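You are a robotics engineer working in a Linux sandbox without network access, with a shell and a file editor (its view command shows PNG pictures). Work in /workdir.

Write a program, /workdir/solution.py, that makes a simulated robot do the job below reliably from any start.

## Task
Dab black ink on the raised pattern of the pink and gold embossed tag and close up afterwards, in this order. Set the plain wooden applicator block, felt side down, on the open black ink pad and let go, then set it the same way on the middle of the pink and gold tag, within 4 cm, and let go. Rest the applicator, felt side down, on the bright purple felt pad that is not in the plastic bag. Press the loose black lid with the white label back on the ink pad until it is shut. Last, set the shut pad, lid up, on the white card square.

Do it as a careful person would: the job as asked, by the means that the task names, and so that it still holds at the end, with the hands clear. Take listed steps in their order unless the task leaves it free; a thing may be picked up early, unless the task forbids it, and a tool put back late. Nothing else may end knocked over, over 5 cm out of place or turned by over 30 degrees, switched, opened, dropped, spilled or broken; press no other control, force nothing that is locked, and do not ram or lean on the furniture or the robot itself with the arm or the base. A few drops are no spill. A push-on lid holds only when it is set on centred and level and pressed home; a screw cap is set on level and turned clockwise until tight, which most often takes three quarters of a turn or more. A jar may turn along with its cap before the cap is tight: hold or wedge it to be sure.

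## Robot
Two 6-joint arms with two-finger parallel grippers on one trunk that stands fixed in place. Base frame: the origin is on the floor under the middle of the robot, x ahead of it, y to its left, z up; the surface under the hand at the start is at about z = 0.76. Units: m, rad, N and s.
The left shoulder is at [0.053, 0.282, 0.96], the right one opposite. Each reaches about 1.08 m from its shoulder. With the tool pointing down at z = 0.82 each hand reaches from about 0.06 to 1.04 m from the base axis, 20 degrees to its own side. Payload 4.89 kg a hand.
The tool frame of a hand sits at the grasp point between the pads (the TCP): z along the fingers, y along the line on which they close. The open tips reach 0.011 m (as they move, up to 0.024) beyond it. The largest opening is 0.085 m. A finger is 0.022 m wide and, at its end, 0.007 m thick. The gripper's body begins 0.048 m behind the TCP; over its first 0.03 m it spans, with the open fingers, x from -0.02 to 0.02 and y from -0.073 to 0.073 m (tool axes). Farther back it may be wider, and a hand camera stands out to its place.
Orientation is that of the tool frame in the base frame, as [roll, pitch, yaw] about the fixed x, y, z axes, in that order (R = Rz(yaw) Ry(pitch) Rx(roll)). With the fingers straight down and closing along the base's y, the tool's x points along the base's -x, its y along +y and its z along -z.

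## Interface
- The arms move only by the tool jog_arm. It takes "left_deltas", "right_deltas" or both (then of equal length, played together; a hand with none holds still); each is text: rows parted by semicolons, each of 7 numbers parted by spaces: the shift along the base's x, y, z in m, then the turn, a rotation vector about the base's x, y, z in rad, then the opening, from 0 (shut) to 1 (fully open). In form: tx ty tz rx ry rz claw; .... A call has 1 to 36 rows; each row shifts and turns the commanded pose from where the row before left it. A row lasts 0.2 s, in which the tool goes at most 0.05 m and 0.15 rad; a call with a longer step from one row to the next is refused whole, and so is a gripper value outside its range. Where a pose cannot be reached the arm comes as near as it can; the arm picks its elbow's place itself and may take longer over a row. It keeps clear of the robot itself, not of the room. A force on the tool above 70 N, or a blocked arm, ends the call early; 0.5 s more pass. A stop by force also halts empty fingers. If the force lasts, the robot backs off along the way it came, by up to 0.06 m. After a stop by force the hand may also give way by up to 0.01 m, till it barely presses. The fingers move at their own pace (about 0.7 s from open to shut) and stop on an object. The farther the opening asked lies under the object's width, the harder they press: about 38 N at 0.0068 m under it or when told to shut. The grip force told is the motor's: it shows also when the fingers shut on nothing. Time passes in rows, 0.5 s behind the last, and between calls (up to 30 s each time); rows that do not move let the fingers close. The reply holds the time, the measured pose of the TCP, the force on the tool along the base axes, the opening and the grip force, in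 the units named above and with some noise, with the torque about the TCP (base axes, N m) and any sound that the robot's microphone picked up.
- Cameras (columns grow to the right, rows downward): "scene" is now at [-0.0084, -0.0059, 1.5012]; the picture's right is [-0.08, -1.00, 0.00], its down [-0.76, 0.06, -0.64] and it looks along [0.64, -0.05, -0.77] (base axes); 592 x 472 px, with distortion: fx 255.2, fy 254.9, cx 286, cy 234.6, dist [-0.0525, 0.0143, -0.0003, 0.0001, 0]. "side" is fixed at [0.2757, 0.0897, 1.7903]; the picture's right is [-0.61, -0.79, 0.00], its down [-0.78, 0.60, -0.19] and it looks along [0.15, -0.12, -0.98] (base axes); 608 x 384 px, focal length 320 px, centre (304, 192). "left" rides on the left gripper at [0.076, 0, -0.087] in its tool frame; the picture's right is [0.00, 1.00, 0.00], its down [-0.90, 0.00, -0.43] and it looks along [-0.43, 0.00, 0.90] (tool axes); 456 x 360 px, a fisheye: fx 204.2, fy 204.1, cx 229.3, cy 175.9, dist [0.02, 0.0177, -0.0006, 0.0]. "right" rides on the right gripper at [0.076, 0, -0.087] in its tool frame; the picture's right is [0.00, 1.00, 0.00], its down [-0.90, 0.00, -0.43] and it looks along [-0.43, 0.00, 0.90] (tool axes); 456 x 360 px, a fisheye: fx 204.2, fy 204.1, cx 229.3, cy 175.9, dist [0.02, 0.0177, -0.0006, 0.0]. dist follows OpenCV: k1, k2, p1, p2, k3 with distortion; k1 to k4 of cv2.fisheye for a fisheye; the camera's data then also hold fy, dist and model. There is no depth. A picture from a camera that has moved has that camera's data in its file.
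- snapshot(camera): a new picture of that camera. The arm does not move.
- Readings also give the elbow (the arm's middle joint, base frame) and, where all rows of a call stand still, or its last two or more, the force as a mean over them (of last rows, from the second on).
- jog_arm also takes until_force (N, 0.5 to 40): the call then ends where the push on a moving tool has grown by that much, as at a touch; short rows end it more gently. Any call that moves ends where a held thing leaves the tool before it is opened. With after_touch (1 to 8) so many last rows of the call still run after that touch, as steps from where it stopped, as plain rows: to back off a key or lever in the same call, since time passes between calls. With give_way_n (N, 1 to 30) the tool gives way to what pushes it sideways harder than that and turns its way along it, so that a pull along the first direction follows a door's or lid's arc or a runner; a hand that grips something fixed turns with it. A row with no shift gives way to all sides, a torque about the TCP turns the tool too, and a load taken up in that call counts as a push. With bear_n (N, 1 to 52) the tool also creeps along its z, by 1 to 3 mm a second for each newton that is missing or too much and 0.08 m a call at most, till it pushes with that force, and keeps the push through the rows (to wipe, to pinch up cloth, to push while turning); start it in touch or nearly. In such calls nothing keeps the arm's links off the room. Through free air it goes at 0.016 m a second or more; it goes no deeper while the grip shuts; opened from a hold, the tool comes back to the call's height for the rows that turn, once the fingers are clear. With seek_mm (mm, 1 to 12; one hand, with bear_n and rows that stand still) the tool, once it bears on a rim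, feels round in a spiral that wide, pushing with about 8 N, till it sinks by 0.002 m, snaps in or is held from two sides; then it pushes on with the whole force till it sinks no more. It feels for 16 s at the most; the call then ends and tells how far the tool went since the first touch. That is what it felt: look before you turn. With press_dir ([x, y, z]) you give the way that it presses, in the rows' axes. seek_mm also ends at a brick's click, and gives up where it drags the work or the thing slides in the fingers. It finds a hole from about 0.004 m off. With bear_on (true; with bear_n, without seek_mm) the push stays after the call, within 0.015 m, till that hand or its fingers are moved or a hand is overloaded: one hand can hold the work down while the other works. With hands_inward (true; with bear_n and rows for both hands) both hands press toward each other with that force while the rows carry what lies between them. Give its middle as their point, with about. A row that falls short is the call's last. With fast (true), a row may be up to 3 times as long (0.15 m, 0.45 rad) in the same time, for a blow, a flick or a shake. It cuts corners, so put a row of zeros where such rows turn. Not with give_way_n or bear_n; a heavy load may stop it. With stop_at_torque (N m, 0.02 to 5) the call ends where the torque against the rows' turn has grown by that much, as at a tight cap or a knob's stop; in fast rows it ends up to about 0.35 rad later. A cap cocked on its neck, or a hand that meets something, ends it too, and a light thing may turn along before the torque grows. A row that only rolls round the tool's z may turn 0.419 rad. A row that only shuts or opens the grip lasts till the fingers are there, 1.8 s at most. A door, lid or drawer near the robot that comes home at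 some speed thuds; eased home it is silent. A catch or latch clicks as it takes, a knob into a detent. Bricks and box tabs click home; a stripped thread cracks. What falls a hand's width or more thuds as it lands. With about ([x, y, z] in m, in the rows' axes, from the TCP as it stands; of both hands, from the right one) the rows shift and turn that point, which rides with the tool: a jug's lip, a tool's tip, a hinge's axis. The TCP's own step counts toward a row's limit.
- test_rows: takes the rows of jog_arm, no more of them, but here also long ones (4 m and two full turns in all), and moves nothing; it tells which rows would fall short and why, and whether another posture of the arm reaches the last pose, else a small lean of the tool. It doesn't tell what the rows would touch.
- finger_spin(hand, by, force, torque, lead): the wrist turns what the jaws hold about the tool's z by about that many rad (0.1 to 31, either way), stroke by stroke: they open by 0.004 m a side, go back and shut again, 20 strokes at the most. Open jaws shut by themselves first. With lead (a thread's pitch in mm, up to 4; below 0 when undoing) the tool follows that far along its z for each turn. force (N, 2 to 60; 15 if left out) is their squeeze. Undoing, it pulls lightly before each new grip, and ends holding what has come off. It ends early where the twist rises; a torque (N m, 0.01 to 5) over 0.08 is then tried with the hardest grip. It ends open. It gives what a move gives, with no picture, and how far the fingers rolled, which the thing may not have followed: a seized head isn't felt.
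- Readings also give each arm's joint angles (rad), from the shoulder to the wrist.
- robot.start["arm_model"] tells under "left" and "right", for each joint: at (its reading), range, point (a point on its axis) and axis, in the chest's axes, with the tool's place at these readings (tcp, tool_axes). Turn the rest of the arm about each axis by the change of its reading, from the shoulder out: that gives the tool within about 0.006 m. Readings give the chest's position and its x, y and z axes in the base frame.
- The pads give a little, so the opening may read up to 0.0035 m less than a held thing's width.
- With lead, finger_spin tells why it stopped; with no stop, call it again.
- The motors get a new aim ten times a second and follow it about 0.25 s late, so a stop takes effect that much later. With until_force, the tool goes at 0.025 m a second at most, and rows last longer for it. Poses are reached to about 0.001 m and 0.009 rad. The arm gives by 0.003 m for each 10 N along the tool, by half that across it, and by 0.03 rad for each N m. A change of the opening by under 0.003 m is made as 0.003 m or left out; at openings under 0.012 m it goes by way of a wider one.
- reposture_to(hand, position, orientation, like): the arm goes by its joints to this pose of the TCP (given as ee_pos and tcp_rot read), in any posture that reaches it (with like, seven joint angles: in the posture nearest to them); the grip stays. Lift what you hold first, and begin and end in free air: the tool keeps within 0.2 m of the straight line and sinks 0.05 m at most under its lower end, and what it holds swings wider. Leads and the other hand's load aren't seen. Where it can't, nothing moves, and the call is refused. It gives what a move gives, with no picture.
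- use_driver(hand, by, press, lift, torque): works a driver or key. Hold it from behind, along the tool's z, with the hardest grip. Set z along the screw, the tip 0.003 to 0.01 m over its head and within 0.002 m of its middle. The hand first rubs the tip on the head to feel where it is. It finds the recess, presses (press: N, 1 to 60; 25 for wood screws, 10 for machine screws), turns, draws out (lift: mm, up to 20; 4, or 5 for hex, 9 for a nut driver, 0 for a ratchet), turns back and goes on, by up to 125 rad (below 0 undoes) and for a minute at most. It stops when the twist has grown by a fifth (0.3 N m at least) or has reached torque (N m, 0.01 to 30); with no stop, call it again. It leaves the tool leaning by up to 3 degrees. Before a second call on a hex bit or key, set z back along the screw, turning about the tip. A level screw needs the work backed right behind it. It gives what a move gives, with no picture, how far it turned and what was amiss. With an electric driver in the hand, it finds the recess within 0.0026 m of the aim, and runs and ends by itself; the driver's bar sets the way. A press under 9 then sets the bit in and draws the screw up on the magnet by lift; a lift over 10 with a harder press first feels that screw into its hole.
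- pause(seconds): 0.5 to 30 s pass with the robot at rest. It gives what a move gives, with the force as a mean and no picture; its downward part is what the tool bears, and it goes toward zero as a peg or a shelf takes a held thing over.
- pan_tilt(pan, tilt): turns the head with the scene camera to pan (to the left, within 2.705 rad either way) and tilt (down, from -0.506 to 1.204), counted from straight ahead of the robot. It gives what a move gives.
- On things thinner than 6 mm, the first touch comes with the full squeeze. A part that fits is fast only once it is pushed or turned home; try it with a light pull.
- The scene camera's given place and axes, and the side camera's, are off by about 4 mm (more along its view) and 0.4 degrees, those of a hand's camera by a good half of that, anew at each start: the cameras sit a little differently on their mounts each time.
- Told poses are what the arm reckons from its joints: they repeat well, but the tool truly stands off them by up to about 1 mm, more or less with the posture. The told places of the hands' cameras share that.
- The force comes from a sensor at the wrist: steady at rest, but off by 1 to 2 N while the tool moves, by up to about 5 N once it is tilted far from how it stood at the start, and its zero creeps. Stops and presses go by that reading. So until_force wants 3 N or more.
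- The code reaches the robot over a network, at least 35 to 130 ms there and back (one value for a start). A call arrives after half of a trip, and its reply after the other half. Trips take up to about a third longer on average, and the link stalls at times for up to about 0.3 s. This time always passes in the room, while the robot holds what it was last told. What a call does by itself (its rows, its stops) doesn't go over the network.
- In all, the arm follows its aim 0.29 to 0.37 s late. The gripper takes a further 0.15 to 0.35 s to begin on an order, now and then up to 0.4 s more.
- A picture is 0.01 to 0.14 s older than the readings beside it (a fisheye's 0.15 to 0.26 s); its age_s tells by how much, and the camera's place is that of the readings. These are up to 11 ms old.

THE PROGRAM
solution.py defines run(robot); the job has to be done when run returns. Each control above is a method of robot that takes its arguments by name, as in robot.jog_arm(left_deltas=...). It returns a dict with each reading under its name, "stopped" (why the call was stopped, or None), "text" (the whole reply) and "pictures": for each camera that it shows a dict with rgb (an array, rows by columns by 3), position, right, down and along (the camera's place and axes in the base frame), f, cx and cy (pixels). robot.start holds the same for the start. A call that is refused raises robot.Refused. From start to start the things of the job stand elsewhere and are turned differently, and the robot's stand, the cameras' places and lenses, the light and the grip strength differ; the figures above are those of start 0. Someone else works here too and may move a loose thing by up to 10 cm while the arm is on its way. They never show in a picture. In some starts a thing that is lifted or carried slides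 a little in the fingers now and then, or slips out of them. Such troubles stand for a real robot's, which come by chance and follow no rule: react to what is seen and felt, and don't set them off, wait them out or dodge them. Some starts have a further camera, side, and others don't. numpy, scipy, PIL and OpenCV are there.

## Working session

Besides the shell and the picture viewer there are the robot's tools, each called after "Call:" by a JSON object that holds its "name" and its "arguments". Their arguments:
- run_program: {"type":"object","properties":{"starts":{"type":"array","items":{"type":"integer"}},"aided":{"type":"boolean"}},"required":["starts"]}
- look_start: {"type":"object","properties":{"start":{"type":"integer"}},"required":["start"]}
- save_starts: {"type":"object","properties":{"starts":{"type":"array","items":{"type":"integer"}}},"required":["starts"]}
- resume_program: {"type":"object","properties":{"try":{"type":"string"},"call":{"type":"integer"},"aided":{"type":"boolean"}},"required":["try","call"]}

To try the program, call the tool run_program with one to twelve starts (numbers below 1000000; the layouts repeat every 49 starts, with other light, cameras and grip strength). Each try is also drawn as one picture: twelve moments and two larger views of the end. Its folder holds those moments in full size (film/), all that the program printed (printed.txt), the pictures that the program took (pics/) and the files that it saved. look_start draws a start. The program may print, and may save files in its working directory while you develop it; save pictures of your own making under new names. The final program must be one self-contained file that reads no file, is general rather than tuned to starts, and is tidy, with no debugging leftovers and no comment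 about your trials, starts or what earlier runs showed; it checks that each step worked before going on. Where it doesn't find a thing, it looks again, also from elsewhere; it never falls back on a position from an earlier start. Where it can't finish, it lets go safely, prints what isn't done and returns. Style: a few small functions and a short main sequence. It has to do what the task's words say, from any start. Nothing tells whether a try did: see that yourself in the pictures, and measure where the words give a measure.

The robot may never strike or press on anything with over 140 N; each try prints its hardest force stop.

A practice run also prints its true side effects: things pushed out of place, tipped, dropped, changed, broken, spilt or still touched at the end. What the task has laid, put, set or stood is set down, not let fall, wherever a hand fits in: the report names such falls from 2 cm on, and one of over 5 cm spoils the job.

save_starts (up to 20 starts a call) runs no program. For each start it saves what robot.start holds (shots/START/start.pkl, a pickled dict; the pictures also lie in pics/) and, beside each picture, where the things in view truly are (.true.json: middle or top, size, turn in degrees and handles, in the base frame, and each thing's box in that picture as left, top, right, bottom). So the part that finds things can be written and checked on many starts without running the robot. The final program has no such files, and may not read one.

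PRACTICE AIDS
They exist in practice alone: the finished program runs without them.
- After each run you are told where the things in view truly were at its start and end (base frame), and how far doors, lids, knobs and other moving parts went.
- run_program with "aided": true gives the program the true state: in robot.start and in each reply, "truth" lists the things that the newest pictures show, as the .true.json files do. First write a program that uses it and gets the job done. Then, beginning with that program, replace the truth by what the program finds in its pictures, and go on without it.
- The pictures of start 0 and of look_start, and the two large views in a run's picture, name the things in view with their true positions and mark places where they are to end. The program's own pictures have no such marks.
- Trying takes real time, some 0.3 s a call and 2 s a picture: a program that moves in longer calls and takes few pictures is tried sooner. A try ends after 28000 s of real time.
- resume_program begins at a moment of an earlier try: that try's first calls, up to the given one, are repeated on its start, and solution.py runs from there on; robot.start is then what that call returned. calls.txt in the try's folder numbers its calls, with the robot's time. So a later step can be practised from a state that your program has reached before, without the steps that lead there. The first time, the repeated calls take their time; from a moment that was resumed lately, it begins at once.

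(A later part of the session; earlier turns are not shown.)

```bash
cd /workdir/dev; ls -la; cat head.py; cat see.py
```

```text
total 20340
drwxr-xr-x 2 agent agent    4096 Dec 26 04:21 .
drwxr-xr-x 8 agent agent    4096 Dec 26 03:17 ..
-rw-r--r-- 1 agent agent 1364459 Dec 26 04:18 a.png
-rw-r--r-- 1 agent agent    9740 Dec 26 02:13 aided1.py
-rw-r--r-- 1 agent agent    9316 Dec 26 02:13 aidlib.py
-rw-r--r-- 1 agent agent 2384948 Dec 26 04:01 b.png
-rw-r--r-- 1 agent agent    2741 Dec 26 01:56 base.py
-rwxr-xr-x 1 agent agent     364 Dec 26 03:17 build.sh
-rw-r--r-- 1 agent agent    1230 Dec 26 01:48 cam.py
-rw-r--r-- 1 agent agent   21296 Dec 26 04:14 col.npy
-rw-r--r-- 1 agent agent     198 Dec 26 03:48 data.py
-rw-r--r-- 1 agent agent     538 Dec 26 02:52 exp_down.py
-rw-r--r-- 1 agent agent    1449 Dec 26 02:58 exp_felt.py
-rw-r--r-- 1 agent agent    1640 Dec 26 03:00 exp_fine.py
-rw-r--r-- 1 agent agent    1296 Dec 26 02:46 exp_press.py
-rw-r--r-- 1 agent agent     686 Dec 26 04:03 exp_seek.py
-rw-r--r-- 1 agent agent    1508 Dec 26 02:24 exp_slide.py
-rw-r--r-- 1 agent agent    1565 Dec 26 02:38 exp_slow.py
-rw-r--r-- 1 agent agent    1405 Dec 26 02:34 exp_stretch.py
-rw-r--r-- 1 agent agent    1333 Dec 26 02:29 exp_tips.py
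-rw-r--r-- 1 agent agent    1679 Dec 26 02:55 exp_wipe.py
-rw-r--r-- 1 agent agent 2527146 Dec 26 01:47 h.png
-rw-r--r-- 1 agent agent    3982 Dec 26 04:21 head.py
-rw-r--r-- 1 agent agent   13501 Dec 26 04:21 job.py
-rw-r--r-- 1 agent agent   11657 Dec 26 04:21 job_v1.py
-rw-r--r-- 1 agent agent    1070 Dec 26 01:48 kin.py
-rwxr-xr-x 1 agent agent     306 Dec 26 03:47 lg.sh
-rw-r--r-- 1 agent agent     941 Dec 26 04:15 lib.py
-rw-r--r-- 1 agent agent 3042735 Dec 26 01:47 m0.png
-rw-r--r-- 1 agent agent 2956103 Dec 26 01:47 m12.png
-rw-r--r-- 1 agent agent 2999978 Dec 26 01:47 m24.png
-rw-r--r-- 1 agent agent 2929613 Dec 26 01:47 m36.png
-rw-r--r-- 1 agent agent    5038 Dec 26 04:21 motion.py
-rw-r--r-- 1 agent agent    5083 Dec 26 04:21 motion_v1.py
-rw-r--r-- 1 agent agent     835 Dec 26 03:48 moved.py
-rw-r--r-- 1 agent agent     929 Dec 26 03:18 offsets.json
-rw-r--r-- 1 agent agent    9753 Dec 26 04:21 see.py
-rw-r--r-- 1 agent agent    1618 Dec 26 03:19 see_truth.py
-rw-r--r-- 1 agent agent     887 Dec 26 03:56 show.py
-rw-r--r-- 1 agent agent    2639 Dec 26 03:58 t_app.py
-rw-r--r-- 1 agent agent    1134 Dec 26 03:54 t_cal.py
-rw-r--r-- 1 agent agent    2035 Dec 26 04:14 t_col.py
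-rw-r--r-- 1 agent agent    1540 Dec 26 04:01 t_conf.py
-rw-r--r-- 1 agent agent    1325 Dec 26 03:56 t_false.py
-rw-r--r-- 1 agent agent    1110 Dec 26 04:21 t_gone.py
-rw-r--r-- 1 agent agent    1479 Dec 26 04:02 t_lid.py
-rw-r--r-- 1 agent agent    1271 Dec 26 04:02 t_lid2.py
-rw-r--r-- 1 agent agent    1130 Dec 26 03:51 t_over.py
-rw-r--r-- 1 agent agent    1422 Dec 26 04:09 t_over2.py
-rw-r--r-- 1 agent agent    1565 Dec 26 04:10 t_over3.py
-rw-r--r-- 1 agent agent    1564 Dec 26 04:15 t_over4.py
-rw-r--r-- 1 agent agent    2996 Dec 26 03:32 t_plan.py
-rw-r--r-- 1 agent agent    1508 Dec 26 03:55 t_rec.py
-rw-r--r-- 1 agent agent    2175 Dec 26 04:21 t_rec2.py
-rw-r--r-- 1 agent agent     294 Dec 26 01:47 truth.py
-rw-r--r-- 1 agent agent 2317941 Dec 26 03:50 v.png
-rw-r--r-- 1 agent agent     906 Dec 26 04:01 v_conf.py
-rw-r--r-- 1 agent agent    5099 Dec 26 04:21 wrap.py
-rw-r--r-- 1 agent agent    5055 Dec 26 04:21 wrap_v1.py
"""Ink the embossed tag with the applicator, put the applicator by, shut the ink pad and set it on the card."""
from collections import namedtuple
from functools import lru_cache
from itertools import product

import cv2
import numpy as np
from scipy.ndimage import map_coordinates
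from scipy.optimize import minimize
from scipy.spatial.transform import Rotation

TABLE = 0.76
WORK_AREA = (0.25, -0.45), (1.1, 0.52)
TRAVEL_Z = TABLE + 0.12   # an empty hand passes over the things on the table at this height
CARRY = 0.035             # a carried thing is kept this low, so that a slip does no harm
OVERSHOOT = 0.025         # so far past a target the hand camera sees it behind the carried thing
OPEN = 0.085

# A thing's place is [x, y, z of its foot, yaw of its long side]. A hand's pose is [x, y, z, yaw, tilt].
# A thing is known by its outlines: boxes that stand out by a tint when compared at gap inside and outside.
Thing = namedtuple('Thing', 'name length width height gap least_likeness most_mottling outlines')
Outline = namedtuple('Outline', 'tint length width bottom top offset', defaults=(0.0, 0.0, 0.0))


def lidded(name, height):
    label = Outline('white', 0.066, 0.0525, height, height, offset=0.0082)
    return Thing(name, 0.096, 0.066, height, 0.004, 0.5, np.inf, (label, Outline('blue', 0.096, 0.066, height - 0.012, height)))


APPLICATOR = Thing('applicator', 0.056, 0.036, 0.0235, 0.005, 0.55, 0.1, (Outline('yellow', 0.056, 0.036, 0.016, 0.0235),))
PAD = Thing('ink pad', 0.096, 0.066, 0.016, 0.005, 0.6, 0.2, (Outline('dark blue', 0.096, 0.066, 0.0, 0.008),))
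LID = lidded('lid', 0.012)
SHUT_PAD = lidded('shut ink pad', 0.021)
TAG = Thing('tag', 0.158, 0.079, 0.001, 0.011, 0.3, np.inf, (Outline('bright', 0.158, 0.079), Outline('speckled', 0.158, 0.079)))
FELT = Thing('purple felt', 0.04, 0.029, 0.002, 0.004, 0.75, np.inf, (Outline('purple', 0.04, 0.029, 0.0, 0.001),))
CARD = Thing('card', 0.1, 0.1, 0.002, 0.008, 0.7, 0.1, (Outline('bright', 0.1, 0.1, 0.0, 0.002),))
SHEET = Thing('craft sheet', 0.28, 0.22, 0.0, 0.02, 0.6, np.inf, (Outline('bright', 0.28, 0.22),))


class Trouble(Exception):
    """Something did not go as planned; the step can be tried again."""


def require(condition, complaint):
    if not condition:
        raise Trouble(complaint)


# ---------------------------------------------------------------- geometry

def wrap(angle, period=2 * np.pi):
    return (angle + period / 2) % period - period / 2


def turned(xy, angle):
    return np.asarray(xy) @ [[np.cos(angle), np.sin(angle)], [-np.sin(angle), np.cos(angle)]]


def distance(a, b):
    return np.hypot(a[0] - b[0], a[1] - b[1])


def covers(thing, place, xy, margin=0.0):
    """Whether xy lies within the thing's outline, widened by margin."""
    local = np.abs(turned(xy - place[:2], -place[3]))
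    return np.all(local < np.array([thing.length, thing.width]) / 2 + margin, axis=-1)


def tool_axes(yaw, tilt):
    """Fingers down and closing level, leaning by tilt so that they point out along yaw."""
    return Rotation.from_euler('yz', [-tilt, yaw]).as_matrix() @ np.diag([-1.0, 1.0, -1.0])


def overhang(opening):
    """How far the fingertips reach beyond the TCP."""
    return 0.011 + 0.055 * (np.sqrt(1 - ((opening / 2 - 0.005) / 0.057) ** 2) - 0.753)


def tip_pose(xy, z, yaw, tilt, opening):
    """The hand's pose that has the fingertips over xy, their lowest edge at z."""
    contact = np.r_[xy, z + 0.011 * np.sin(tilt) + 0.008 * np.cos(tilt)]
    return np.r_[contact - tool_axes(yaw, tilt)[:, 2] * (overhang(opening) - 0.008), yaw, tilt]


def shifted(pose, ahead=0.0, up=0.0):
    return pose + np.r_[turned([ahead, 0], pose[3]), up, 0, 0]


def taken_along(what, before, after):
    """Where a place or pose ends up when it rides with something that goes from before to after."""
    turn = after[3] - before[3]
    return np.r_[after[:2] + turned(what[:2] - before[:2], turn), what[2] + after[2] - before[2], what[3] + turn, what[4:]]


# ---------------------------------------------------------------- seeing

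def tints(rgb):
    """Colour measures, each scaled so that a clear edge of its things is a step of 1 or more."""
    rgb = rgb.astype(np.float32)
    red, green, blue = np.moveaxis(np.log(rgb + 10), -1, 0)
    reddish, yellowish = np.moveaxis(-np.diff(np.log(rgb + 25)), -1, 0).copy()
    grey = rgb.mean(axis=2)
    bright = np.log(grey + 10)
    bluish = (blue - (red + green) / 2) / 0.1
    return {'bright': bright / 0.5,
            'white': grey / np.percentile(grey, 99) / 0.3,
            'blue': bluish,
            'dark blue': bluish - 8 * np.maximum(bright - np.median(bright[grey > 8]) - 0.7, 0),
            'teal': (np.median(reddish) - reddish) / 0.2,
            'yellow': yellowish / 0.12,
            'orange': np.maximum(reddish + yellowish - np.median(reddish + yellowish) - 0.25, 0) / 0.25,
            'purple': (np.minimum(red, blue) - green) / 0.4,
            'speckled': cv2.medianBlur(cv2.blur(np.abs(reddish - cv2.medianBlur(reddish, 5)), (3, 3)), 5) / 0.025}


class View:
    """A picture with its camera, less the parts that are to be left out."""

    def __init__(self, picture):
        self.picture = picture
        self.position = np.array(picture['position'])
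        self.axes = np.array([picture['right'], picture['down'], picture['along']])
        self.tints = tints(picture['rgb'])
        self.hidden = np.zeros(picture['rgb'].shape[:2], np.uint8)
        self.blurred = {}

    def project(self, points):
        x, y, z = np.moveaxis((points - self.position) @ self.axes.T, -1, 0)
        camera, k = self.picture, self.picture['dist']
        if camera['model'] == 'fisheye':
            radius = np.hypot(x, y) + 1e-9
            angle = np.arctan2(radius, z)
            scale = angle * np.polyval([k[3], k[2], k[1], k[0], 1], angle ** 2) / radius
        else:
            z = np.maximum(z, 0.01)
            scale = np.polyval([k[4], k[1], k[0], 1], (x * x + y * y) / z ** 2) / z
        return np.stack([camera['f'] * scale * x + camera['cx'], camera['fy'] * scale * y + camera['cy']], -1)

    def pixel(self, place):
        """The size of a pixel at this place."""
        return np.linalg.norm(place[:3] - self.position) / self.picture['f']

    def without_hand(self):
        """Leave out the fingers, and the black around a hand camera's circle."""
        down, right = (np.indices(self.hidden.shape).T - [self.picture['cy'], self.picture['cx']]).T / self.picture['f']
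        self.hidden[(down > 0.08) | (np.hypot(down, right) > 1.06)] = 1
        return self

    def without_press(self):
        """Leave out the teal embossing press: it is too tall for a hand to look at anything on it."""
        teal = (cv2.GaussianBlur(self.tints['teal'], (0, 0), 1) > 1).astype(np.float32)
        self.hidden[cv2.GaussianBlur(teal, (0, 0), 8) > 0.25] = 1
        return self

    def without(self, thing, place):
        """Leave out what lies behind the thing."""
        half = np.array([thing.length, thing.width]) / 2 + 0.004
        box = np.array(list(product(*np.linspace([*-half, 0], [*half, thing.height], 5).T)))
        points = place[:3] + np.c_[turned(box[:, :2], place[3]), box[:, 2]]
        cv2.fillConvexPoly(self.hidden, cv2.convexHull(self.project(points).astype(np.int32)), 1)
        return self

    def sample(self, tint, blur, points):
        """The tint at these points, blurred by so many pixels; NaN where they can't be seen."""
        if (tint, blur) not in self.blurred:
            self.blurred[tint, blur] = np.where(self.hidden, np.nan, cv2.GaussianBlur(self.tints[tint], (0, 0), blur))
        pixels = np.moveaxis(self.project(points), -1, 0)[::-1]
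        return map_coordinates(self.blurred[tint, blur], pixels, order=1, cval=np.nan)

    def steps(self, thing, places, gap, count):
        """How much more tint there is at gap inside the thing's outlines than outside: by place, side and point."""
        blur = round(max(0.7, 0.4 * gap / self.pixel(places.mean(axis=0))), 1)
        x, y, z, yaw = places.T[:, :, None, None]
        outward = np.exp(1j * yaw) * 1j ** np.arange(4)[:, None]
        found = []
        for outline in thing.outlines:
            half = np.array([outline.length, outline.width] * 2)[:, None] / 2
            along = (np.roll(half, 1) - gap) * np.linspace(-0.9, 0.9, count)
            edge = x + 1j * y + outline.offset * np.exp(1j * yaw) + outward * (half + 1j * along)
            faces_camera = ((complex(*self.position[:2]) - edge) / outward).real > 0
            height = z + np.where(faces_camera, outline.bottom, outline.top)
            inner, outer = (self.sample(outline.tint, blur, np.stack([xy.real, xy.imag, height], -1))
                            for xy in (edge - gap * outward, edge + gap * outward))
            found.append(inner - outer)
        return np.concatenate(found, axis=1)

    def likeness(self, thing, places, gap, count=5):
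        """Up to 1: how well the thing's sides in view show at these places. Also the share of them that is in view."""
        steps = np.tanh(self.steps(thing, places, gap, count))
        seen = np.isfinite(steps).sum(axis=2)
        mean = np.nansum(steps, axis=(1, 2)) / np.maximum(seen.sum(axis=1), 1)
        weakest = np.where(seen > count / 4, np.nansum(steps, axis=2) / np.maximum(seen, 1), 1).min(axis=1)
        return (mean + weakest) / 2, seen.mean(axis=1) / count

    def mottling(self, thing, place):
        """How much lettering or pattern the thing's top shows. Grain along its length doesn't count."""
        grid = np.meshgrid(np.linspace(-0.37, 0.37, 29) * thing.length, np.linspace(-0.3, 0.3, 12) * thing.width)
        top = self.sample('bright', 0.7, place[:3] + np.insert(turned(np.dstack(grid), place[3]), 2, thing.height, axis=2))
        ripple = top[:, 3:-3] - (top[:, :-6] + top[:, 6:]) / 2
        return np.sqrt(np.nansum(ripple ** 2) / max(np.isfinite(ripple).sum(), 1))

    def fit(self, thing, place, gap, free=(0, 1, 3)):
        """The place near this one at which the thing's outlines are sharpest. Only its free coordinates change."""
        units = np.diag([gap, gap, 2 * gap, 2 * gap / thing.length])[list(free)]
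        seen = np.isfinite(self.steps(thing, place[None], 1.5 * gap, 24))

        def dullness(change):
            return -np.nansum(np.tanh(self.steps(thing, (place + change @ units)[None], gap, 24)[seen] / 4))

        simplex = np.vstack([np.zeros(len(units)), 0.7 * np.eye(len(units))])
        options = dict(initial_simplex=simplex, xatol=0.02, fatol=1)
        return place + minimize(dullness, simplex[0], method='Nelder-Mead', options=options).x @ units

    def refine(self, thing, place, free=(0, 1, 3)):
        for gap in np.geomspace(thing.gap, max(thing.gap / 5, 1.5 * self.pixel(place)), 3):
            place = self.fit(thing, place, gap, free)
        return place

    def search(self, thing, low, high, z, gap):
        """The three likeliest places of the thing between the corners low and high, best first, with their likeness."""
        xy = np.array(list(product(*(np.arange(a, b, gap) for a, b in zip(low, high)))))
        tint = np.nan_to_num(self.sample(thing.outlines[0].tint, 2.0, np.insert(xy, 2, z + thing.height, axis=1)), nan=-99)
        xy = xy[np.argsort(-tint)[:int(0.4 * len(xy))]]
        yaws = np.arange(0, np.pi * (2 if thing.outlines[0].offset else 1), 2 * gap / thing.length)
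        places = np.c_[np.repeat(xy, len(yaws), axis=0), np.full(len(xy) * len(yaws), z), np.tile(yaws, len(xy))]
        scores = np.concatenate([np.prod(self.likeness(thing, part, gap), axis=0) for part in np.array_split(places, 8)])
        found = []
        for _ in range(3):
            best = places[np.argmax(scores)]
            scores[distance(places.T, best) < thing.width] = -1
            place = self.fit(thing, best, gap)
            found.append((np.prod(self.likeness(thing, place[None], gap, 12)), place))
        return sorted(found, key=lambda entry: -entry[0])


def candidates(picture, thing):
    """Where the head camera's picture suggests that the thing is, the likeliest place first."""
    view = View(picture).without_press()
    if thing is not APPLICATOR:
        return [place for _, place in view.search(thing, *WORK_AREA, TABLE, thing.width / 7)]
    # From afar the applicator is told from the other wooden things by its depth of colour.
    from_afar = thing._replace(outlines=[thing.outlines[0]._replace(tint='orange')])
    return sorted((place for _, place in view.search(from_afar, *WORK_AREA, TABLE, thing.gap)),
                  key=lambda place: -view.sample('orange', 1.0, place[:3] + [[0, 0, 0.02]])[0])


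def recognise(picture, thing, near, z):
    """The thing's place in a hand camera's picture, if it is within 0.12 m of near."""
    view = View(picture).without_hand()
    for likeness, place in view.search(thing, near - 0.12, near + 0.12, z, thing.gap):
        place = view.refine(thing, place)
        if likeness > thing.least_likeness and view.mottling(thing, place) < thing.most_mottling:
            return place
    return None


def confirm(picture, thing, place, behind):
    """The thing's exact place, if what shows of it behind the carried thing has stayed where it was."""
    view = View(picture).without_hand().without(*behind)
    found = view.refine(thing, place, free=(0, 1))
    likeness, share_seen = view.likeness(thing, found[None], thing.gap, 12)
    return found if likeness > 0.2 and share_seen > 0.15 and distance(found, place) < 0.015 else None


def lid_in_fingers(picture, expected):
    """The exact place of the carried lid, which may have slid a little."""
    return View(picture).refine(LID, expected, free=(0, 1, 2, 3))
```

```bash
cd /workdir/dev; cat motion.py; cat job.py; cat wrap.py
```

```text
# ---------------------------------------------------------------- arms

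class Arm:
    """One hand, with its commanded pose and its latest readings."""

    def __init__(self, robot, name):
        self.robot, self.name = robot, name
        self.side = 1 if name == 'left' else -1
        self.model = robot.start['arm_model'][name]
        self.chest = np.array(robot.start['chest position'])
        self.base = self.chest + self.model['point'][0]
        self.reply = robot.start
        self.opening = OPEN
        self.pose = self.measured()
        self.rest = np.array([0.36, 0.52 * self.side, 1.0, 0, 0])

    def measured(self):
        axes = Rotation.from_euler('xyz', self.reply[self.name + '_tcp_rot']).as_matrix()
        return np.r_[self.reply[self.name + '_ee_pos'], np.arctan2(-axes[0, 1], axes[1, 1]), np.arcsin(-axes[2, 0])]

    def holds(self, width):
        return abs(self.reply[self.name + '_gripper_width'] - width) < 0.004

    def bearing(self, place):
        return np.arctan2(place[1] - self.base[1], place[0] - self.base[0])

    def forward(self, joints):
        """The TCP, the tool's axes and the Jacobian at these joint angles."""
        turn, shift, axes, points = np.eye(3), self.chest, [], []
        for axis, point, angle in zip(self.model['axis'], self.model['point'], joints - self.model['at']):
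            axes.append(turn @ axis)
            points.append(turn @ point + shift)
            joint = cv2.Rodrigues(np.multiply(axis, angle))[0]
            shift, turn = shift + turn @ (point - joint @ point), turn @ joint
        tcp = turn @ self.model['tcp'] + shift
        jacobian = np.c_[np.cross(axes, tcp - points), 0.3 * np.array(axes)].T
        return tcp, turn @ np.transpose(self.model['tool_axes']), jacobian

    def reaches(self, pose):
        """Whether the arm gets there with its elbow and wrist away from their ends."""
        joints, wanted = np.array(self.model['at']), tool_axes(*pose[3:])
        for _ in range(25):
            tcp, axes, jacobian = self.forward(joints)
            error = np.r_[pose[:3] - tcp, 0.3 * cv2.Rodrigues(wanted @ axes.T)[0].ravel()]
            if np.linalg.norm(error) < 5e-4:
                return 0.25 < joints[3] < 2.8 and abs(joints[5] - np.pi / 2) < 1.1 and abs(joints[6]) < 2.3
            change = jacobian.T @ np.linalg.solve(jacobian @ jacobian.T + 1e-4 * np.eye(6), error)
            joints = np.clip(joints + change * min(1, 0.5 / np.abs(change).max()), *np.transpose(self.model['range']))
        return False

    def jog(self, rows, **options):
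        text = ';'.join(' '.join('%.4f' % v for v in [*row, self.opening / OPEN]) for row in rows)
        self.reply = self.robot.jog_arm(**{self.name + '_deltas': text}, **options)

    def move(self, *goals, step=0.04, **options):
        """Go straight through the goals. Trouble if the arm is stopped or falls short."""
        path = [self.pose]
        for goal in goals:
            way = goal - path[-1]
            count = int(max(np.linalg.norm(way[:3]) / step, np.linalg.norm(way[3:]) / 0.14)) + 1
            path += list(np.linspace(path[-1], goal, count + 1)[1:])
        path = np.round(path, 4)   # as the robot rounds its rows
        for first in range(0, len(path) - 1, 36):
            part = path[first:first + 37]
            self.jog([np.r_[b[:3] - a[:3], cv2.Rodrigues(tool_axes(*b[3:]) @ tool_axes(*a[3:]).T)[0].ravel()]
                      for a, b in zip(part, part[1:])], **options)
            self.pose = part[-1]
            if self.reply['stopped'] or np.linalg.norm(self.measured()[:3] - self.pose[:3]) > 0.008:
                self.pose = self.measured()
                raise Trouble(self.reply['stopped'] or 'the %s hand fell short' % self.name)

    def at_height(self, z):
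        return np.r_[self.pose[:2], z, self.pose[3:]]

    def travel(self, goal):
        """Move the empty hand to goal over the things on the table; to and from its rest, by the table's near side."""
        path = [self.at_height(max(self.pose[2], TRAVEL_Z)), np.r_[goal[:2], max(goal[2], TRAVEL_Z), goal[3:]], goal]
        if min(distance(self.pose, self.rest), distance(goal, self.rest)) < 0.01:
            path.insert(1, np.array([0.48, 0.22 * self.side, 0.96, 0, 0]))
        self.move(*path)

    def lower(self, z, force=4, step=0.003):
        """Go down towards z. True if the hand was stopped on the way."""
        start = self.pose
        try:
            self.move(self.at_height(z), step=step, until_force=force)
        except Trouble:
            self.pose = np.r_[start[:2], self.pose[2], start[3:]]
            return True
        return False

    def grip(self, opening):
        self.opening = min(opening, OPEN)
        self.jog([np.zeros(6)])

    def park(self):
        """Stand aside, clear of the work and of the scene camera's view."""
        if distance(self.pose, self.rest) > 0.01:
            self.travel(self.rest)

    def picture(self):
        return self.robot.snapshot(camera=self.name)['pictures'][self.name]


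# ---------------------------------------------------------------- keeping track of the table

SWEEP = np.array([(0.4, -0.3), (0.4, -0.1), (0.4, 0.1), (0.4, 0.3), (0.58, -0.22), (0.58, 0.0), (0.58, 0.22),
                  (0.76, 0.2), (0.76, 0.0), (0.94, 0.0), (0.94, 0.2)])


class Bench:
    """The robot at the table, and the places where it last saw the things."""

    def __init__(self, robot):
        self.robot = robot
        self.arms = self.left, self.right = Arm(robot, 'left'), Arm(robot, 'right')
        self.places = {}
        self.overview = self.close_up = self.sheet = None
        self.grasp = None   # while a thing is in the fingers
        self.failures = 0   # of the present step

    def other(self, arm):
        return self.right if arm is self.left else self.left

    def aside(self):
        """0 at first, then -1 and 1 by turns: after a failure things are looked at from elsewhere."""
        return (-1) ** self.failures if self.failures else 0

    def survey(self):
        """Take in the whole table with the head camera."""
        self.robot.pan_tilt(pan=0.12 * self.aside(), tilt=0.85)
        self.overview = self.robot.snapshot(camera='scene')['pictures']['scene']
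        self.sheet = candidates(self.overview, SHEET)[0]

    def floor(self, thing, xy):
        """The height of what the thing would stand on at xy."""
        return TABLE + max([other.height for other, place in self.places.items()
                            if other.height < thing.height and covers(other, place, xy)], default=0)

    def look(self, thing, near, arm=None, yaw=None):
        """Look for the thing from close above near, and note its place. False if it is not there."""
        if arm is None:   # the far side is for the left arm: the right one would pass the press's lever
            arm = self.left if near[0] > 0.75 or near[1] > 0 else self.right
        self.places.pop(thing, None)
        self.other(arm).park()
        for _ in range(3):
            pose = viewpoint(arm, near, yaw, 0.03 * self.aside())
            if pose is None:
                break
            arm.opening = OPEN
            arm.travel(pose)
            self.close_up = arm.picture()
            place = recognise(self.close_up, thing, near[:2], self.floor(thing, near[:2]))
            if place is None:
                break
            if distance(place, near) < 0.025 and place[2] == self.floor(thing, place[:2]):
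                self.places[thing] = place
                break
            near = place
        return thing in self.places

    def find(self, thing):
        """The thing's place. Unless it is known, the likely spots are looked at, and then the whole table."""
        if thing not in self.places:
            spots = candidates(self.overview, thing) + list(SWEEP)
            require(any(self.look(thing, near) for near in spots), 'the %s is not to be seen' % thing.name)
        return self.places[thing]

    def pad_is_open(self):
        """Whether the bare ink pad shows where it stood, or where the head camera suggests."""
        spots = [self.places[PAD]] if PAD in self.places else []
        self.places = {}
        return any(self.look(PAD, near) for near in spots + candidates(self.overview, PAD)[:1])

    def let_go(self):
        """Put back whatever is still held, and take the hands away."""
        if self.grasp:
            arm, width, take = self.grasp[:3]
            if arm.holds(width):
                height = max(arm.pose[2], take[2] + CARRY / 2)
                arm.move(arm.at_height(height), np.r_[take[:2], height, take[3:]], step=0.025)
                arm.lower(take[2] - 0.01)
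            self.release()
        for arm in sorted(self.arms, key=lambda arm: arm.opening):
            arm.park()

    def release(self):
        arm = self.grasp.arm
        arm.grip(self.grasp.width + 0.014)
        self.grasp = None
        arm.move(shifted(arm.pose, up=0.04))


def viewpoint(arm, near, yaw, aside):
    """The most upright pose in reach from which the hand camera sees the spot near ahead of the fingers."""
    for tilt in np.arange(0, 0.75, 0.12):
        for heading in [yaw] * (yaw is not None) + [arm.bearing(near)]:
            pose = np.r_[near[:2] + turned([0.02 - 0.12 * np.tan(tilt), aside], heading), TRAVEL_Z, heading, tilt]
            if arm.reaches(pose):
                return pose
    return None


# ---------------------------------------------------------------- planning

Grasp = namedtuple('Grasp', 'arm width take leave turn slide')
Slide = namedtuple('Slide', 'pin path')


def plan_slide(sheet, arm, place):
    """Where the other hand holds the craft sheet down, and the way along which this one draws the felt off it."""
    inner = np.array([SHEET.length, SHEET.width]) / 2 - 0.025
    wanted = turned(place[:2] + [0.02, -0.085 * arm.side] - sheet[:2], -sheet[3])
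    spot = sheet[:2] + turned(np.clip(wanted, -inner, inner), sheet[3])
    if (place[1] - spot[1]) * arm.side < 0.075:
        return None
    way = (place[:2] - spot) / distance(place, spot)
    length = next(far for far in np.arange(0.07, 0.5, 0.01) if not covers(SHEET, sheet, place[:2] + far * way, 0.04))
    path = np.array([np.r_[far * way, up, 0, 0] for far, up in ((0, 0.015), (0.06, 0.025), (length, 0.028))])
    return Slide(tip_pose(spot, TABLE, 1.13 * arm.side, 0.6, 0), path)


def grasps(bench, thing, target, arm):
    """The ways for this arm to take the thing and to leave it on the target, each with a cost."""
    start, goal = bench.find(thing), bench.find(target)
    small = thing is APPLICATOR
    clearance = 0.008 if small else thing.height - 0.009   # the ink pad is taken by its lid
    on_sheet = small and start[2] == TABLE and covers(SHEET, bench.sheet, start[:2], 0.045)
    slide = plan_slide(bench.sheet, arm, start) if on_sheet else None
    turns = np.arange(0, 2 * np.pi, np.pi / (6 if small else 1 if thing is LID else 2))
    for quarter, tilt in product(range(0, 4, 1 if small else 2), np.arange(0, 0.9, 0.09)):
        width = thing.length if quarter % 2 else thing.width
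        off = wrap(start[3] + quarter * np.pi / 2 - arm.bearing(start))
        take = tip_pose(start[:2], start[2] + clearance, arm.bearing(start) + off, tilt, width)
        cost = (6 * tilt + 0.4 * (quarter % 2) + (1.5 if on_sheet else 0.3) * off ** 2 + 2 * distance(arm.base, start)
                + 100 * (on_sheet and not slide))
        for turn in turns:
            off = wrap(goal[3] + turn + quarter * np.pi / 2 - arm.bearing(goal))
            leave = tip_pose(goal[:2], goal[2] + target.height + clearance, arm.bearing(goal) + off, tilt, width)
            askew = abs(wrap(turn, np.pi)) if target in (PAD, FELT) else 0
            yield (cost + 1.5 * askew + 0.3 * off ** 2 + 2 * distance(arm.base, goal),
                   Grasp(arm, width, take, leave, turn, slide))


def plan(bench, thing, target, arms):
    """The cheapest grasp whose poses are all in reach."""
    reaches = lru_cache(None)(lambda arm, *pose: arm.reaches(np.array(pose)))
    options = [option for arm in arms for option in grasps(bench, thing, target, arm)]
    for _, grasp in sorted(options, key=lambda option: option[0]):
        poses = [grasp.take, shifted(grasp.take, up=TRAVEL_Z - grasp.take[2]), shifted(grasp.leave, OVERSHOOT, CARRY)]
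        if grasp.slide:
            poses.append(grasp.take + grasp.slide.path[-1])
        if all(reaches(grasp.arm, *pose) for pose in poses):
            return grasp
    raise Trouble('no grasp of the %s is in reach' % thing.name)


# ---------------------------------------------------------------- the steps

NUDGES = [np.zeros(4)] + [sign * nudge for nudge in np.diag([0.0013, 0.0013, 0, 0.02])[[0, 1, 3]] for sign in (1, -1)]


def pick(bench, thing, target):
    """Take a fresh look at the thing and grip it. Returns the place that it had."""
    grasp = plan(bench, thing, target, bench.arms)
    arm = grasp.arm
    if thing is LID:   # it has to fit closely, so the same camera sees both parts
        require(bench.look(PAD, bench.find(PAD), arm, grasp.leave[3]), 'the ink pad is gone')
    require(bench.look(thing, bench.find(thing), arm, grasp.take[3]), 'the %s is gone' % thing.name)
    grasp = plan(bench, thing, target, [arm])
    place = bench.places.pop(thing)
    arm.opening = grasp.width + 0.014
    arm.travel(shifted(grasp.take, up=0.03))
    if arm.lower(grasp.take[2], force=5, step=0.005):
        require(arm.pose[2] - grasp.take[2] < 0.012, 'the hand met something over the %s' % thing.name)
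        arm.move(shifted(arm.pose, up=0.002))
    arm.grip(grasp.width - 0.008)
    bench.grasp = grasp._replace(take=arm.pose)
    require(arm.holds(grasp.width), 'the grip missed the %s' % thing.name)
    return place


def draw_off_sheet(bench):
    """The felt clings to the craft sheet: hold the sheet down and draw the felt off it slowly."""
    arm, helper = bench.grasp.arm, bench.other(bench.grasp.arm)
    pin, path = bench.grasp.slide.pin, bench.grasp.take + bench.grasp.slide.path
    arm.move(path[0], step=0.002)
    helper.opening = 0
    helper.travel(shifted(pin, up=0.025))
    helper.lower(pin[2] - 0.01, step=0.002)
    helper.move(shifted(helper.pose, up=-0.003), step=0.002)
    arm.move(*path[1:], step=0.001)
    helper.park()


def set_down(bench, thing, target, taken_at, nudge=NUDGES[0]):
    """Carry the thing over, line it up with the target in one picture of both, and lower it till it touches."""
    arm, width, take, leave, turn, _ = bench.grasp
    height = take[2] - taken_at[2] + TABLE + CARRY
    arm.move(arm.at_height(height), shifted(np.r_[leave[:2], height, leave[3:]], OVERSHOOT), step=0.025)
    require(arm.holds(width), 'the %s slipped' % thing.name)
    picture, carried = arm.picture(), taken_along(taken_at, take, arm.pose)
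    if thing is LID:
        carried = lid_in_fingers(picture, carried)
    last_seen = bench.places.pop(target)
    goal = confirm(picture, target, last_seen, (thing, carried))
    require(goal is not None or (bench.failures and thing is not LID), 'the %s has moved' % target.name)
    goal = bench.places[target] = last_seen if goal is None else goal
    yaw = carried[3] + wrap(goal[3] + turn - carried[3], np.pi)
    arm.move(taken_along(arm.pose, carried, np.r_[goal[:2], carried[2], yaw] + nudge), step=0.02)
    require(arm.lower(leave[2] - 0.014, force=3.5, step=0.002), 'the %s met nothing' % thing.name)


def check_placed(bench, arm, thing, target):
    """See that the thing stands where the target was, and that the target has not gone from under it."""
    goal = bench.places[target]
    stands = bench.look(thing, goal, arm, arm.pose[3]) and distance(bench.places[thing], goal) < 0.012
    seen = recognise(bench.close_up, target, goal[:2], TABLE)
    if seen is not None and distance(seen, goal) > 0.02:
        del bench.places[target]
    require(stands and target in bench.places, 'the %s is not on the %s' % (thing.name, target.name))


def dab(bench, target):
    """Set the applicator on the target and let go."""
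    taken_at = pick(bench, APPLICATOR, target)
    arm = bench.grasp.arm
    if bench.grasp.slide:
        draw_off_sheet(bench)
    set_down(bench, APPLICATOR, target, taken_at)
    bench.release()
    check_placed(bench, arm, APPLICATOR, target)


def shut_pad(bench):
    """Press the lid on the ink pad until it snaps in. If it doesn't, lift it and set it on a little differently."""
    taken_at = pick(bench, LID, PAD)
    arm = bench.grasp.arm
    for nudge in NUDGES:
        set_down(bench, LID, PAD, taken_at, nudge)
        arm.lower(arm.pose[2] - 0.024, force=25, step=0.0007)
        if 'snap' in arm.reply['text']:
            bench.release()
            require(bench.look(SHUT_PAD, bench.places.pop(PAD), arm, arm.pose[3]), 'the ink pad is gone')
            return
    raise Trouble('the lid did not snap in')


def put_pad_on_card(bench):
    """Lifting the pad by its lid also proves that it is shut."""
    taken_at = pick(bench, SHUT_PAD, CARD)
    arm, leave = bench.grasp.arm, bench.grasp.leave
    set_down(bench, SHUT_PAD, CARD, taken_at)
    whole = arm.pose[2] > leave[2] - 0.005
    bench.release()
    check_placed(bench, arm, SHUT_PAD, CARD)
    require(whole and not bench.look(PAD, taken_at, arm), 'the lid came without the pad')


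STEPS = [('set the applicator on the ink pad', lambda bench: dab(bench, PAD)),
         ('set the applicator on the tag', lambda bench: dab(bench, TAG)),
         ('rest the applicator on the purple felt', lambda bench: dab(bench, FELT)),
         ('shut the ink pad', shut_pad),
         ('set the ink pad on the card', put_pad_on_card)]
SHUTTING = 3


def run(robot):
    bench, step = Bench(robot), 0
    for attempt in range(20):
        try:
            if bench.failures or not attempt:
                bench.let_go()
                bench.survey()
                if step >= SHUTTING:
                    step = SHUTTING if bench.pad_is_open() else SHUTTING + 1
            STEPS[step][1](bench)
            step, bench.failures = step + 1, 0
        except (Trouble, robot.Refused) as trouble:
            print('Could not %s: %s' % (STEPS[step][0], trouble))
            bench.failures += 1
        if step == len(STEPS) or bench.failures == 6:
            break
    try:
        bench.let_go()
    except (Trouble, robot.Refused) as trouble:
        print('Could not put the hands away: %s' % trouble)
    for what, _ in STEPS[step:]:
        print('Not done: %s.' % what)


# ---- development wrapper: logs calls, keeps pictures with the truth
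import pickle, builtins, time
TRUE={}; RECORD=[]; LOG=None
NAMES={'applicator':'wooden ink applicator','ink pad':'black ink pad','lid':'ink pad lid','shut ink pad':'black ink pad','tag':'inked embossed tag','purple felt':'purple felt pad','card':'white mount board square','craft sheet':'stained craft sheet'}
def true_place(thing,T=None):
    T=TRUE if T is None else T
    t=T.get(NAMES[thing.name])
    if t is None:
        REF={'fluted lid':(0.621,0.339),'foil tape roll':(0.706,0.397),'press lever':(0.818,-0.385),'upper die':(0.762,-0.385),'purple felt pad':(0.866,0.124),'stained craft sheet':(0.698,0.125)}
        n=next((n for n in REF if n in T),None)
        if n and thing.name in('lid','craft sheet'):
            off=np.round((np.array(T[n]['centre'][:2])-REF[n])/0.05)*0.05
            return np.r_[off+(0.42,0),TABLE,np.pi/2] if thing.name=='lid' else np.r_[off+(0.698,0.125),TABLE,0.064]
        return None
    if 'own_corners' in t:
        c=np.array(t['own_corners'])[:,:2]; d=max(c[1]-c[0],c[3]-c[0] if len(c)>3 else c[2]-c[1],key=np.linalg.norm); yaw=np.arctan2(d[1],d[0]); z=TABLE
        if thing.name=='craft sheet': return np.r_[c.mean(0),z,yaw]
    else: yaw=np.radians(t['yaw'])+(np.pi/2 if thing.name=='tag' else 0); z=t['foot_top_z'][0]-(0.003 if thing.name=='applicator' else 0)
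    return np.r_[t['centre'][:2],z,yaw]
def log(*a):
    if LOG: builtins.print(*a,file=LOG,flush=True)
class Spy:
    def __init__(s,robot): s.r=robot; s.start=robot.start; s.Refused=robot.Refused; s.n=0; s.last=robot.start; s.note(robot.start)
    def note(s,o):
        for t in o.get('truth') or []:
            n=t['name']
            if n in TRUE and n not in('clean felt pad','bottle cap',"applicator's hook tape",'used brown applicator felt') and np.linalg.norm(np.subtract(t['centre'],TRUE[n]['centre']))>0.003:
                log('   MOVED',n,TRUE[n]['centre'],TRUE[n].get('yaw'),'->',t['centre'],t.get('yaw'),t.get('tilt'),t.get('top_z'))
            TRUE[n]=t
        for c,p in (o.get('pictures') or {}).items():
            p['truth']={n:t for n,t in TRUE.items() if n in NAMES.values() or n=='used brown applicator felt'}; p['shown']=[t['name'] for t in o.get('truth') or []]; p['cam']=c; p['n']=s.n
            p['readings']={k:v for k,v in s.last.items() if k.startswith(c+'_') or k=='t'}
    def __getattr__(s,name):
        def call(**k):
            o=getattr(s.r,name)(**k); s.n+=1
            if 'left_ee_pos' in o: s.last=o
            if name=='jog_arm':
                h='left' if 'left_deltas' in k else 'right'
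                extra=[l[:130] for l in o['text'].split('\n') if not l.startswith(('left_','right_','t:','chest','head','left joints','right joints'))]
                R=Rotation.from_euler('xyz',o[h+'_tcp_rot']).as_matrix()
                log(s.n,h[0],k[h+'_deltas'].count(';')+1,k.get('until_force',''),'t',o['t'],o[h+'_ee_pos'],np.round(np.degrees([np.arctan2(-R[0,1],R[1,1]),np.arcsin(-R[2,0])]),1),o[h+'_wrist_force'],o[h+'_gripper_width'],*extra)
            else: log(s.n,name,k)
            s.note(o); return o
        return call
def recorded(name):
    f=globals()[name]
    def g(picture,*a):
        t0=time.process_time(); out=f(picture,*a)
        thing,a=(LID,a) if name=='lid_in_fingers' else (a[0],a[1:]); tp=true_place(thing); kw={}
        if name=='confirm': kw={'behind':(a[1][0].name,a[1][1])}; a=a[:1]
        RECORD.append(dict(fn=name,pic=picture,thing=thing.name,args=a,kw=kw,out=out,true=tp))
        o=out[0] if name=='candidates' else out; e=''
        if o is not None and tp is not None: e='err %.1f mm %.1f deg'%(distance(o,tp)*1e3,np.degrees(wrap(o[3]-tp[3],np.pi/2 if thing is CARD else np.pi)))
        log('  ',name,thing.name,None if out is None else np.round(out,4).tolist(),'true',None if tp is None else np.round(tp,3).tolist(),e,'%.1fs'%(time.process_time()-t0))
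        return out
    globals()[name]=g
job=run
def run(robot):
    global LOG
    TRUE.clear(); RECORD.clear(); LOG=open('log.txt','w')
    if not globals().get('_done'):
        globals()['_done']=True
        for n in ('candidates','recognise','confirm','lid_in_fingers'): recorded(n)
        globals()['print']=lambda *a: (log('PRINT',*a),builtins.print(str(a[0])[:150]))
        p0=plan
        def plan2(*a):
            t0=time.process_time(); g=p0(*a); log('   PLAN',a[1].name,a[2].name,g.arm.name,g.width,np.round(g.take,3),np.round(g.leave,3),round(g.turn,2),g.slide and np.round([g.slide.pin[:2],g.take[:2]+g.slide.path[-1][:2]],3).tolist(),'%.1fs'%(time.process_time()-t0)); return g
        globals()['plan']=plan2
    spy=Spy(robot)
    try:
        job(spy)
        if TRUE:
            spy.snapshot(camera='scene')
            log('END',*[(n,TRUE[n]['centre'],TRUE[n].get('foot_top_z')) for n in ('wooden ink applicator','used brown applicator felt','purple felt pad','black ink pad','ink pad lid','white mount board square') if n in TRUE])
            robot.pan_tilt(pan=0.0,tilt=-0.4)
    finally:
        pickle.dump(RECORD,open('record.pkl','wb'))
```

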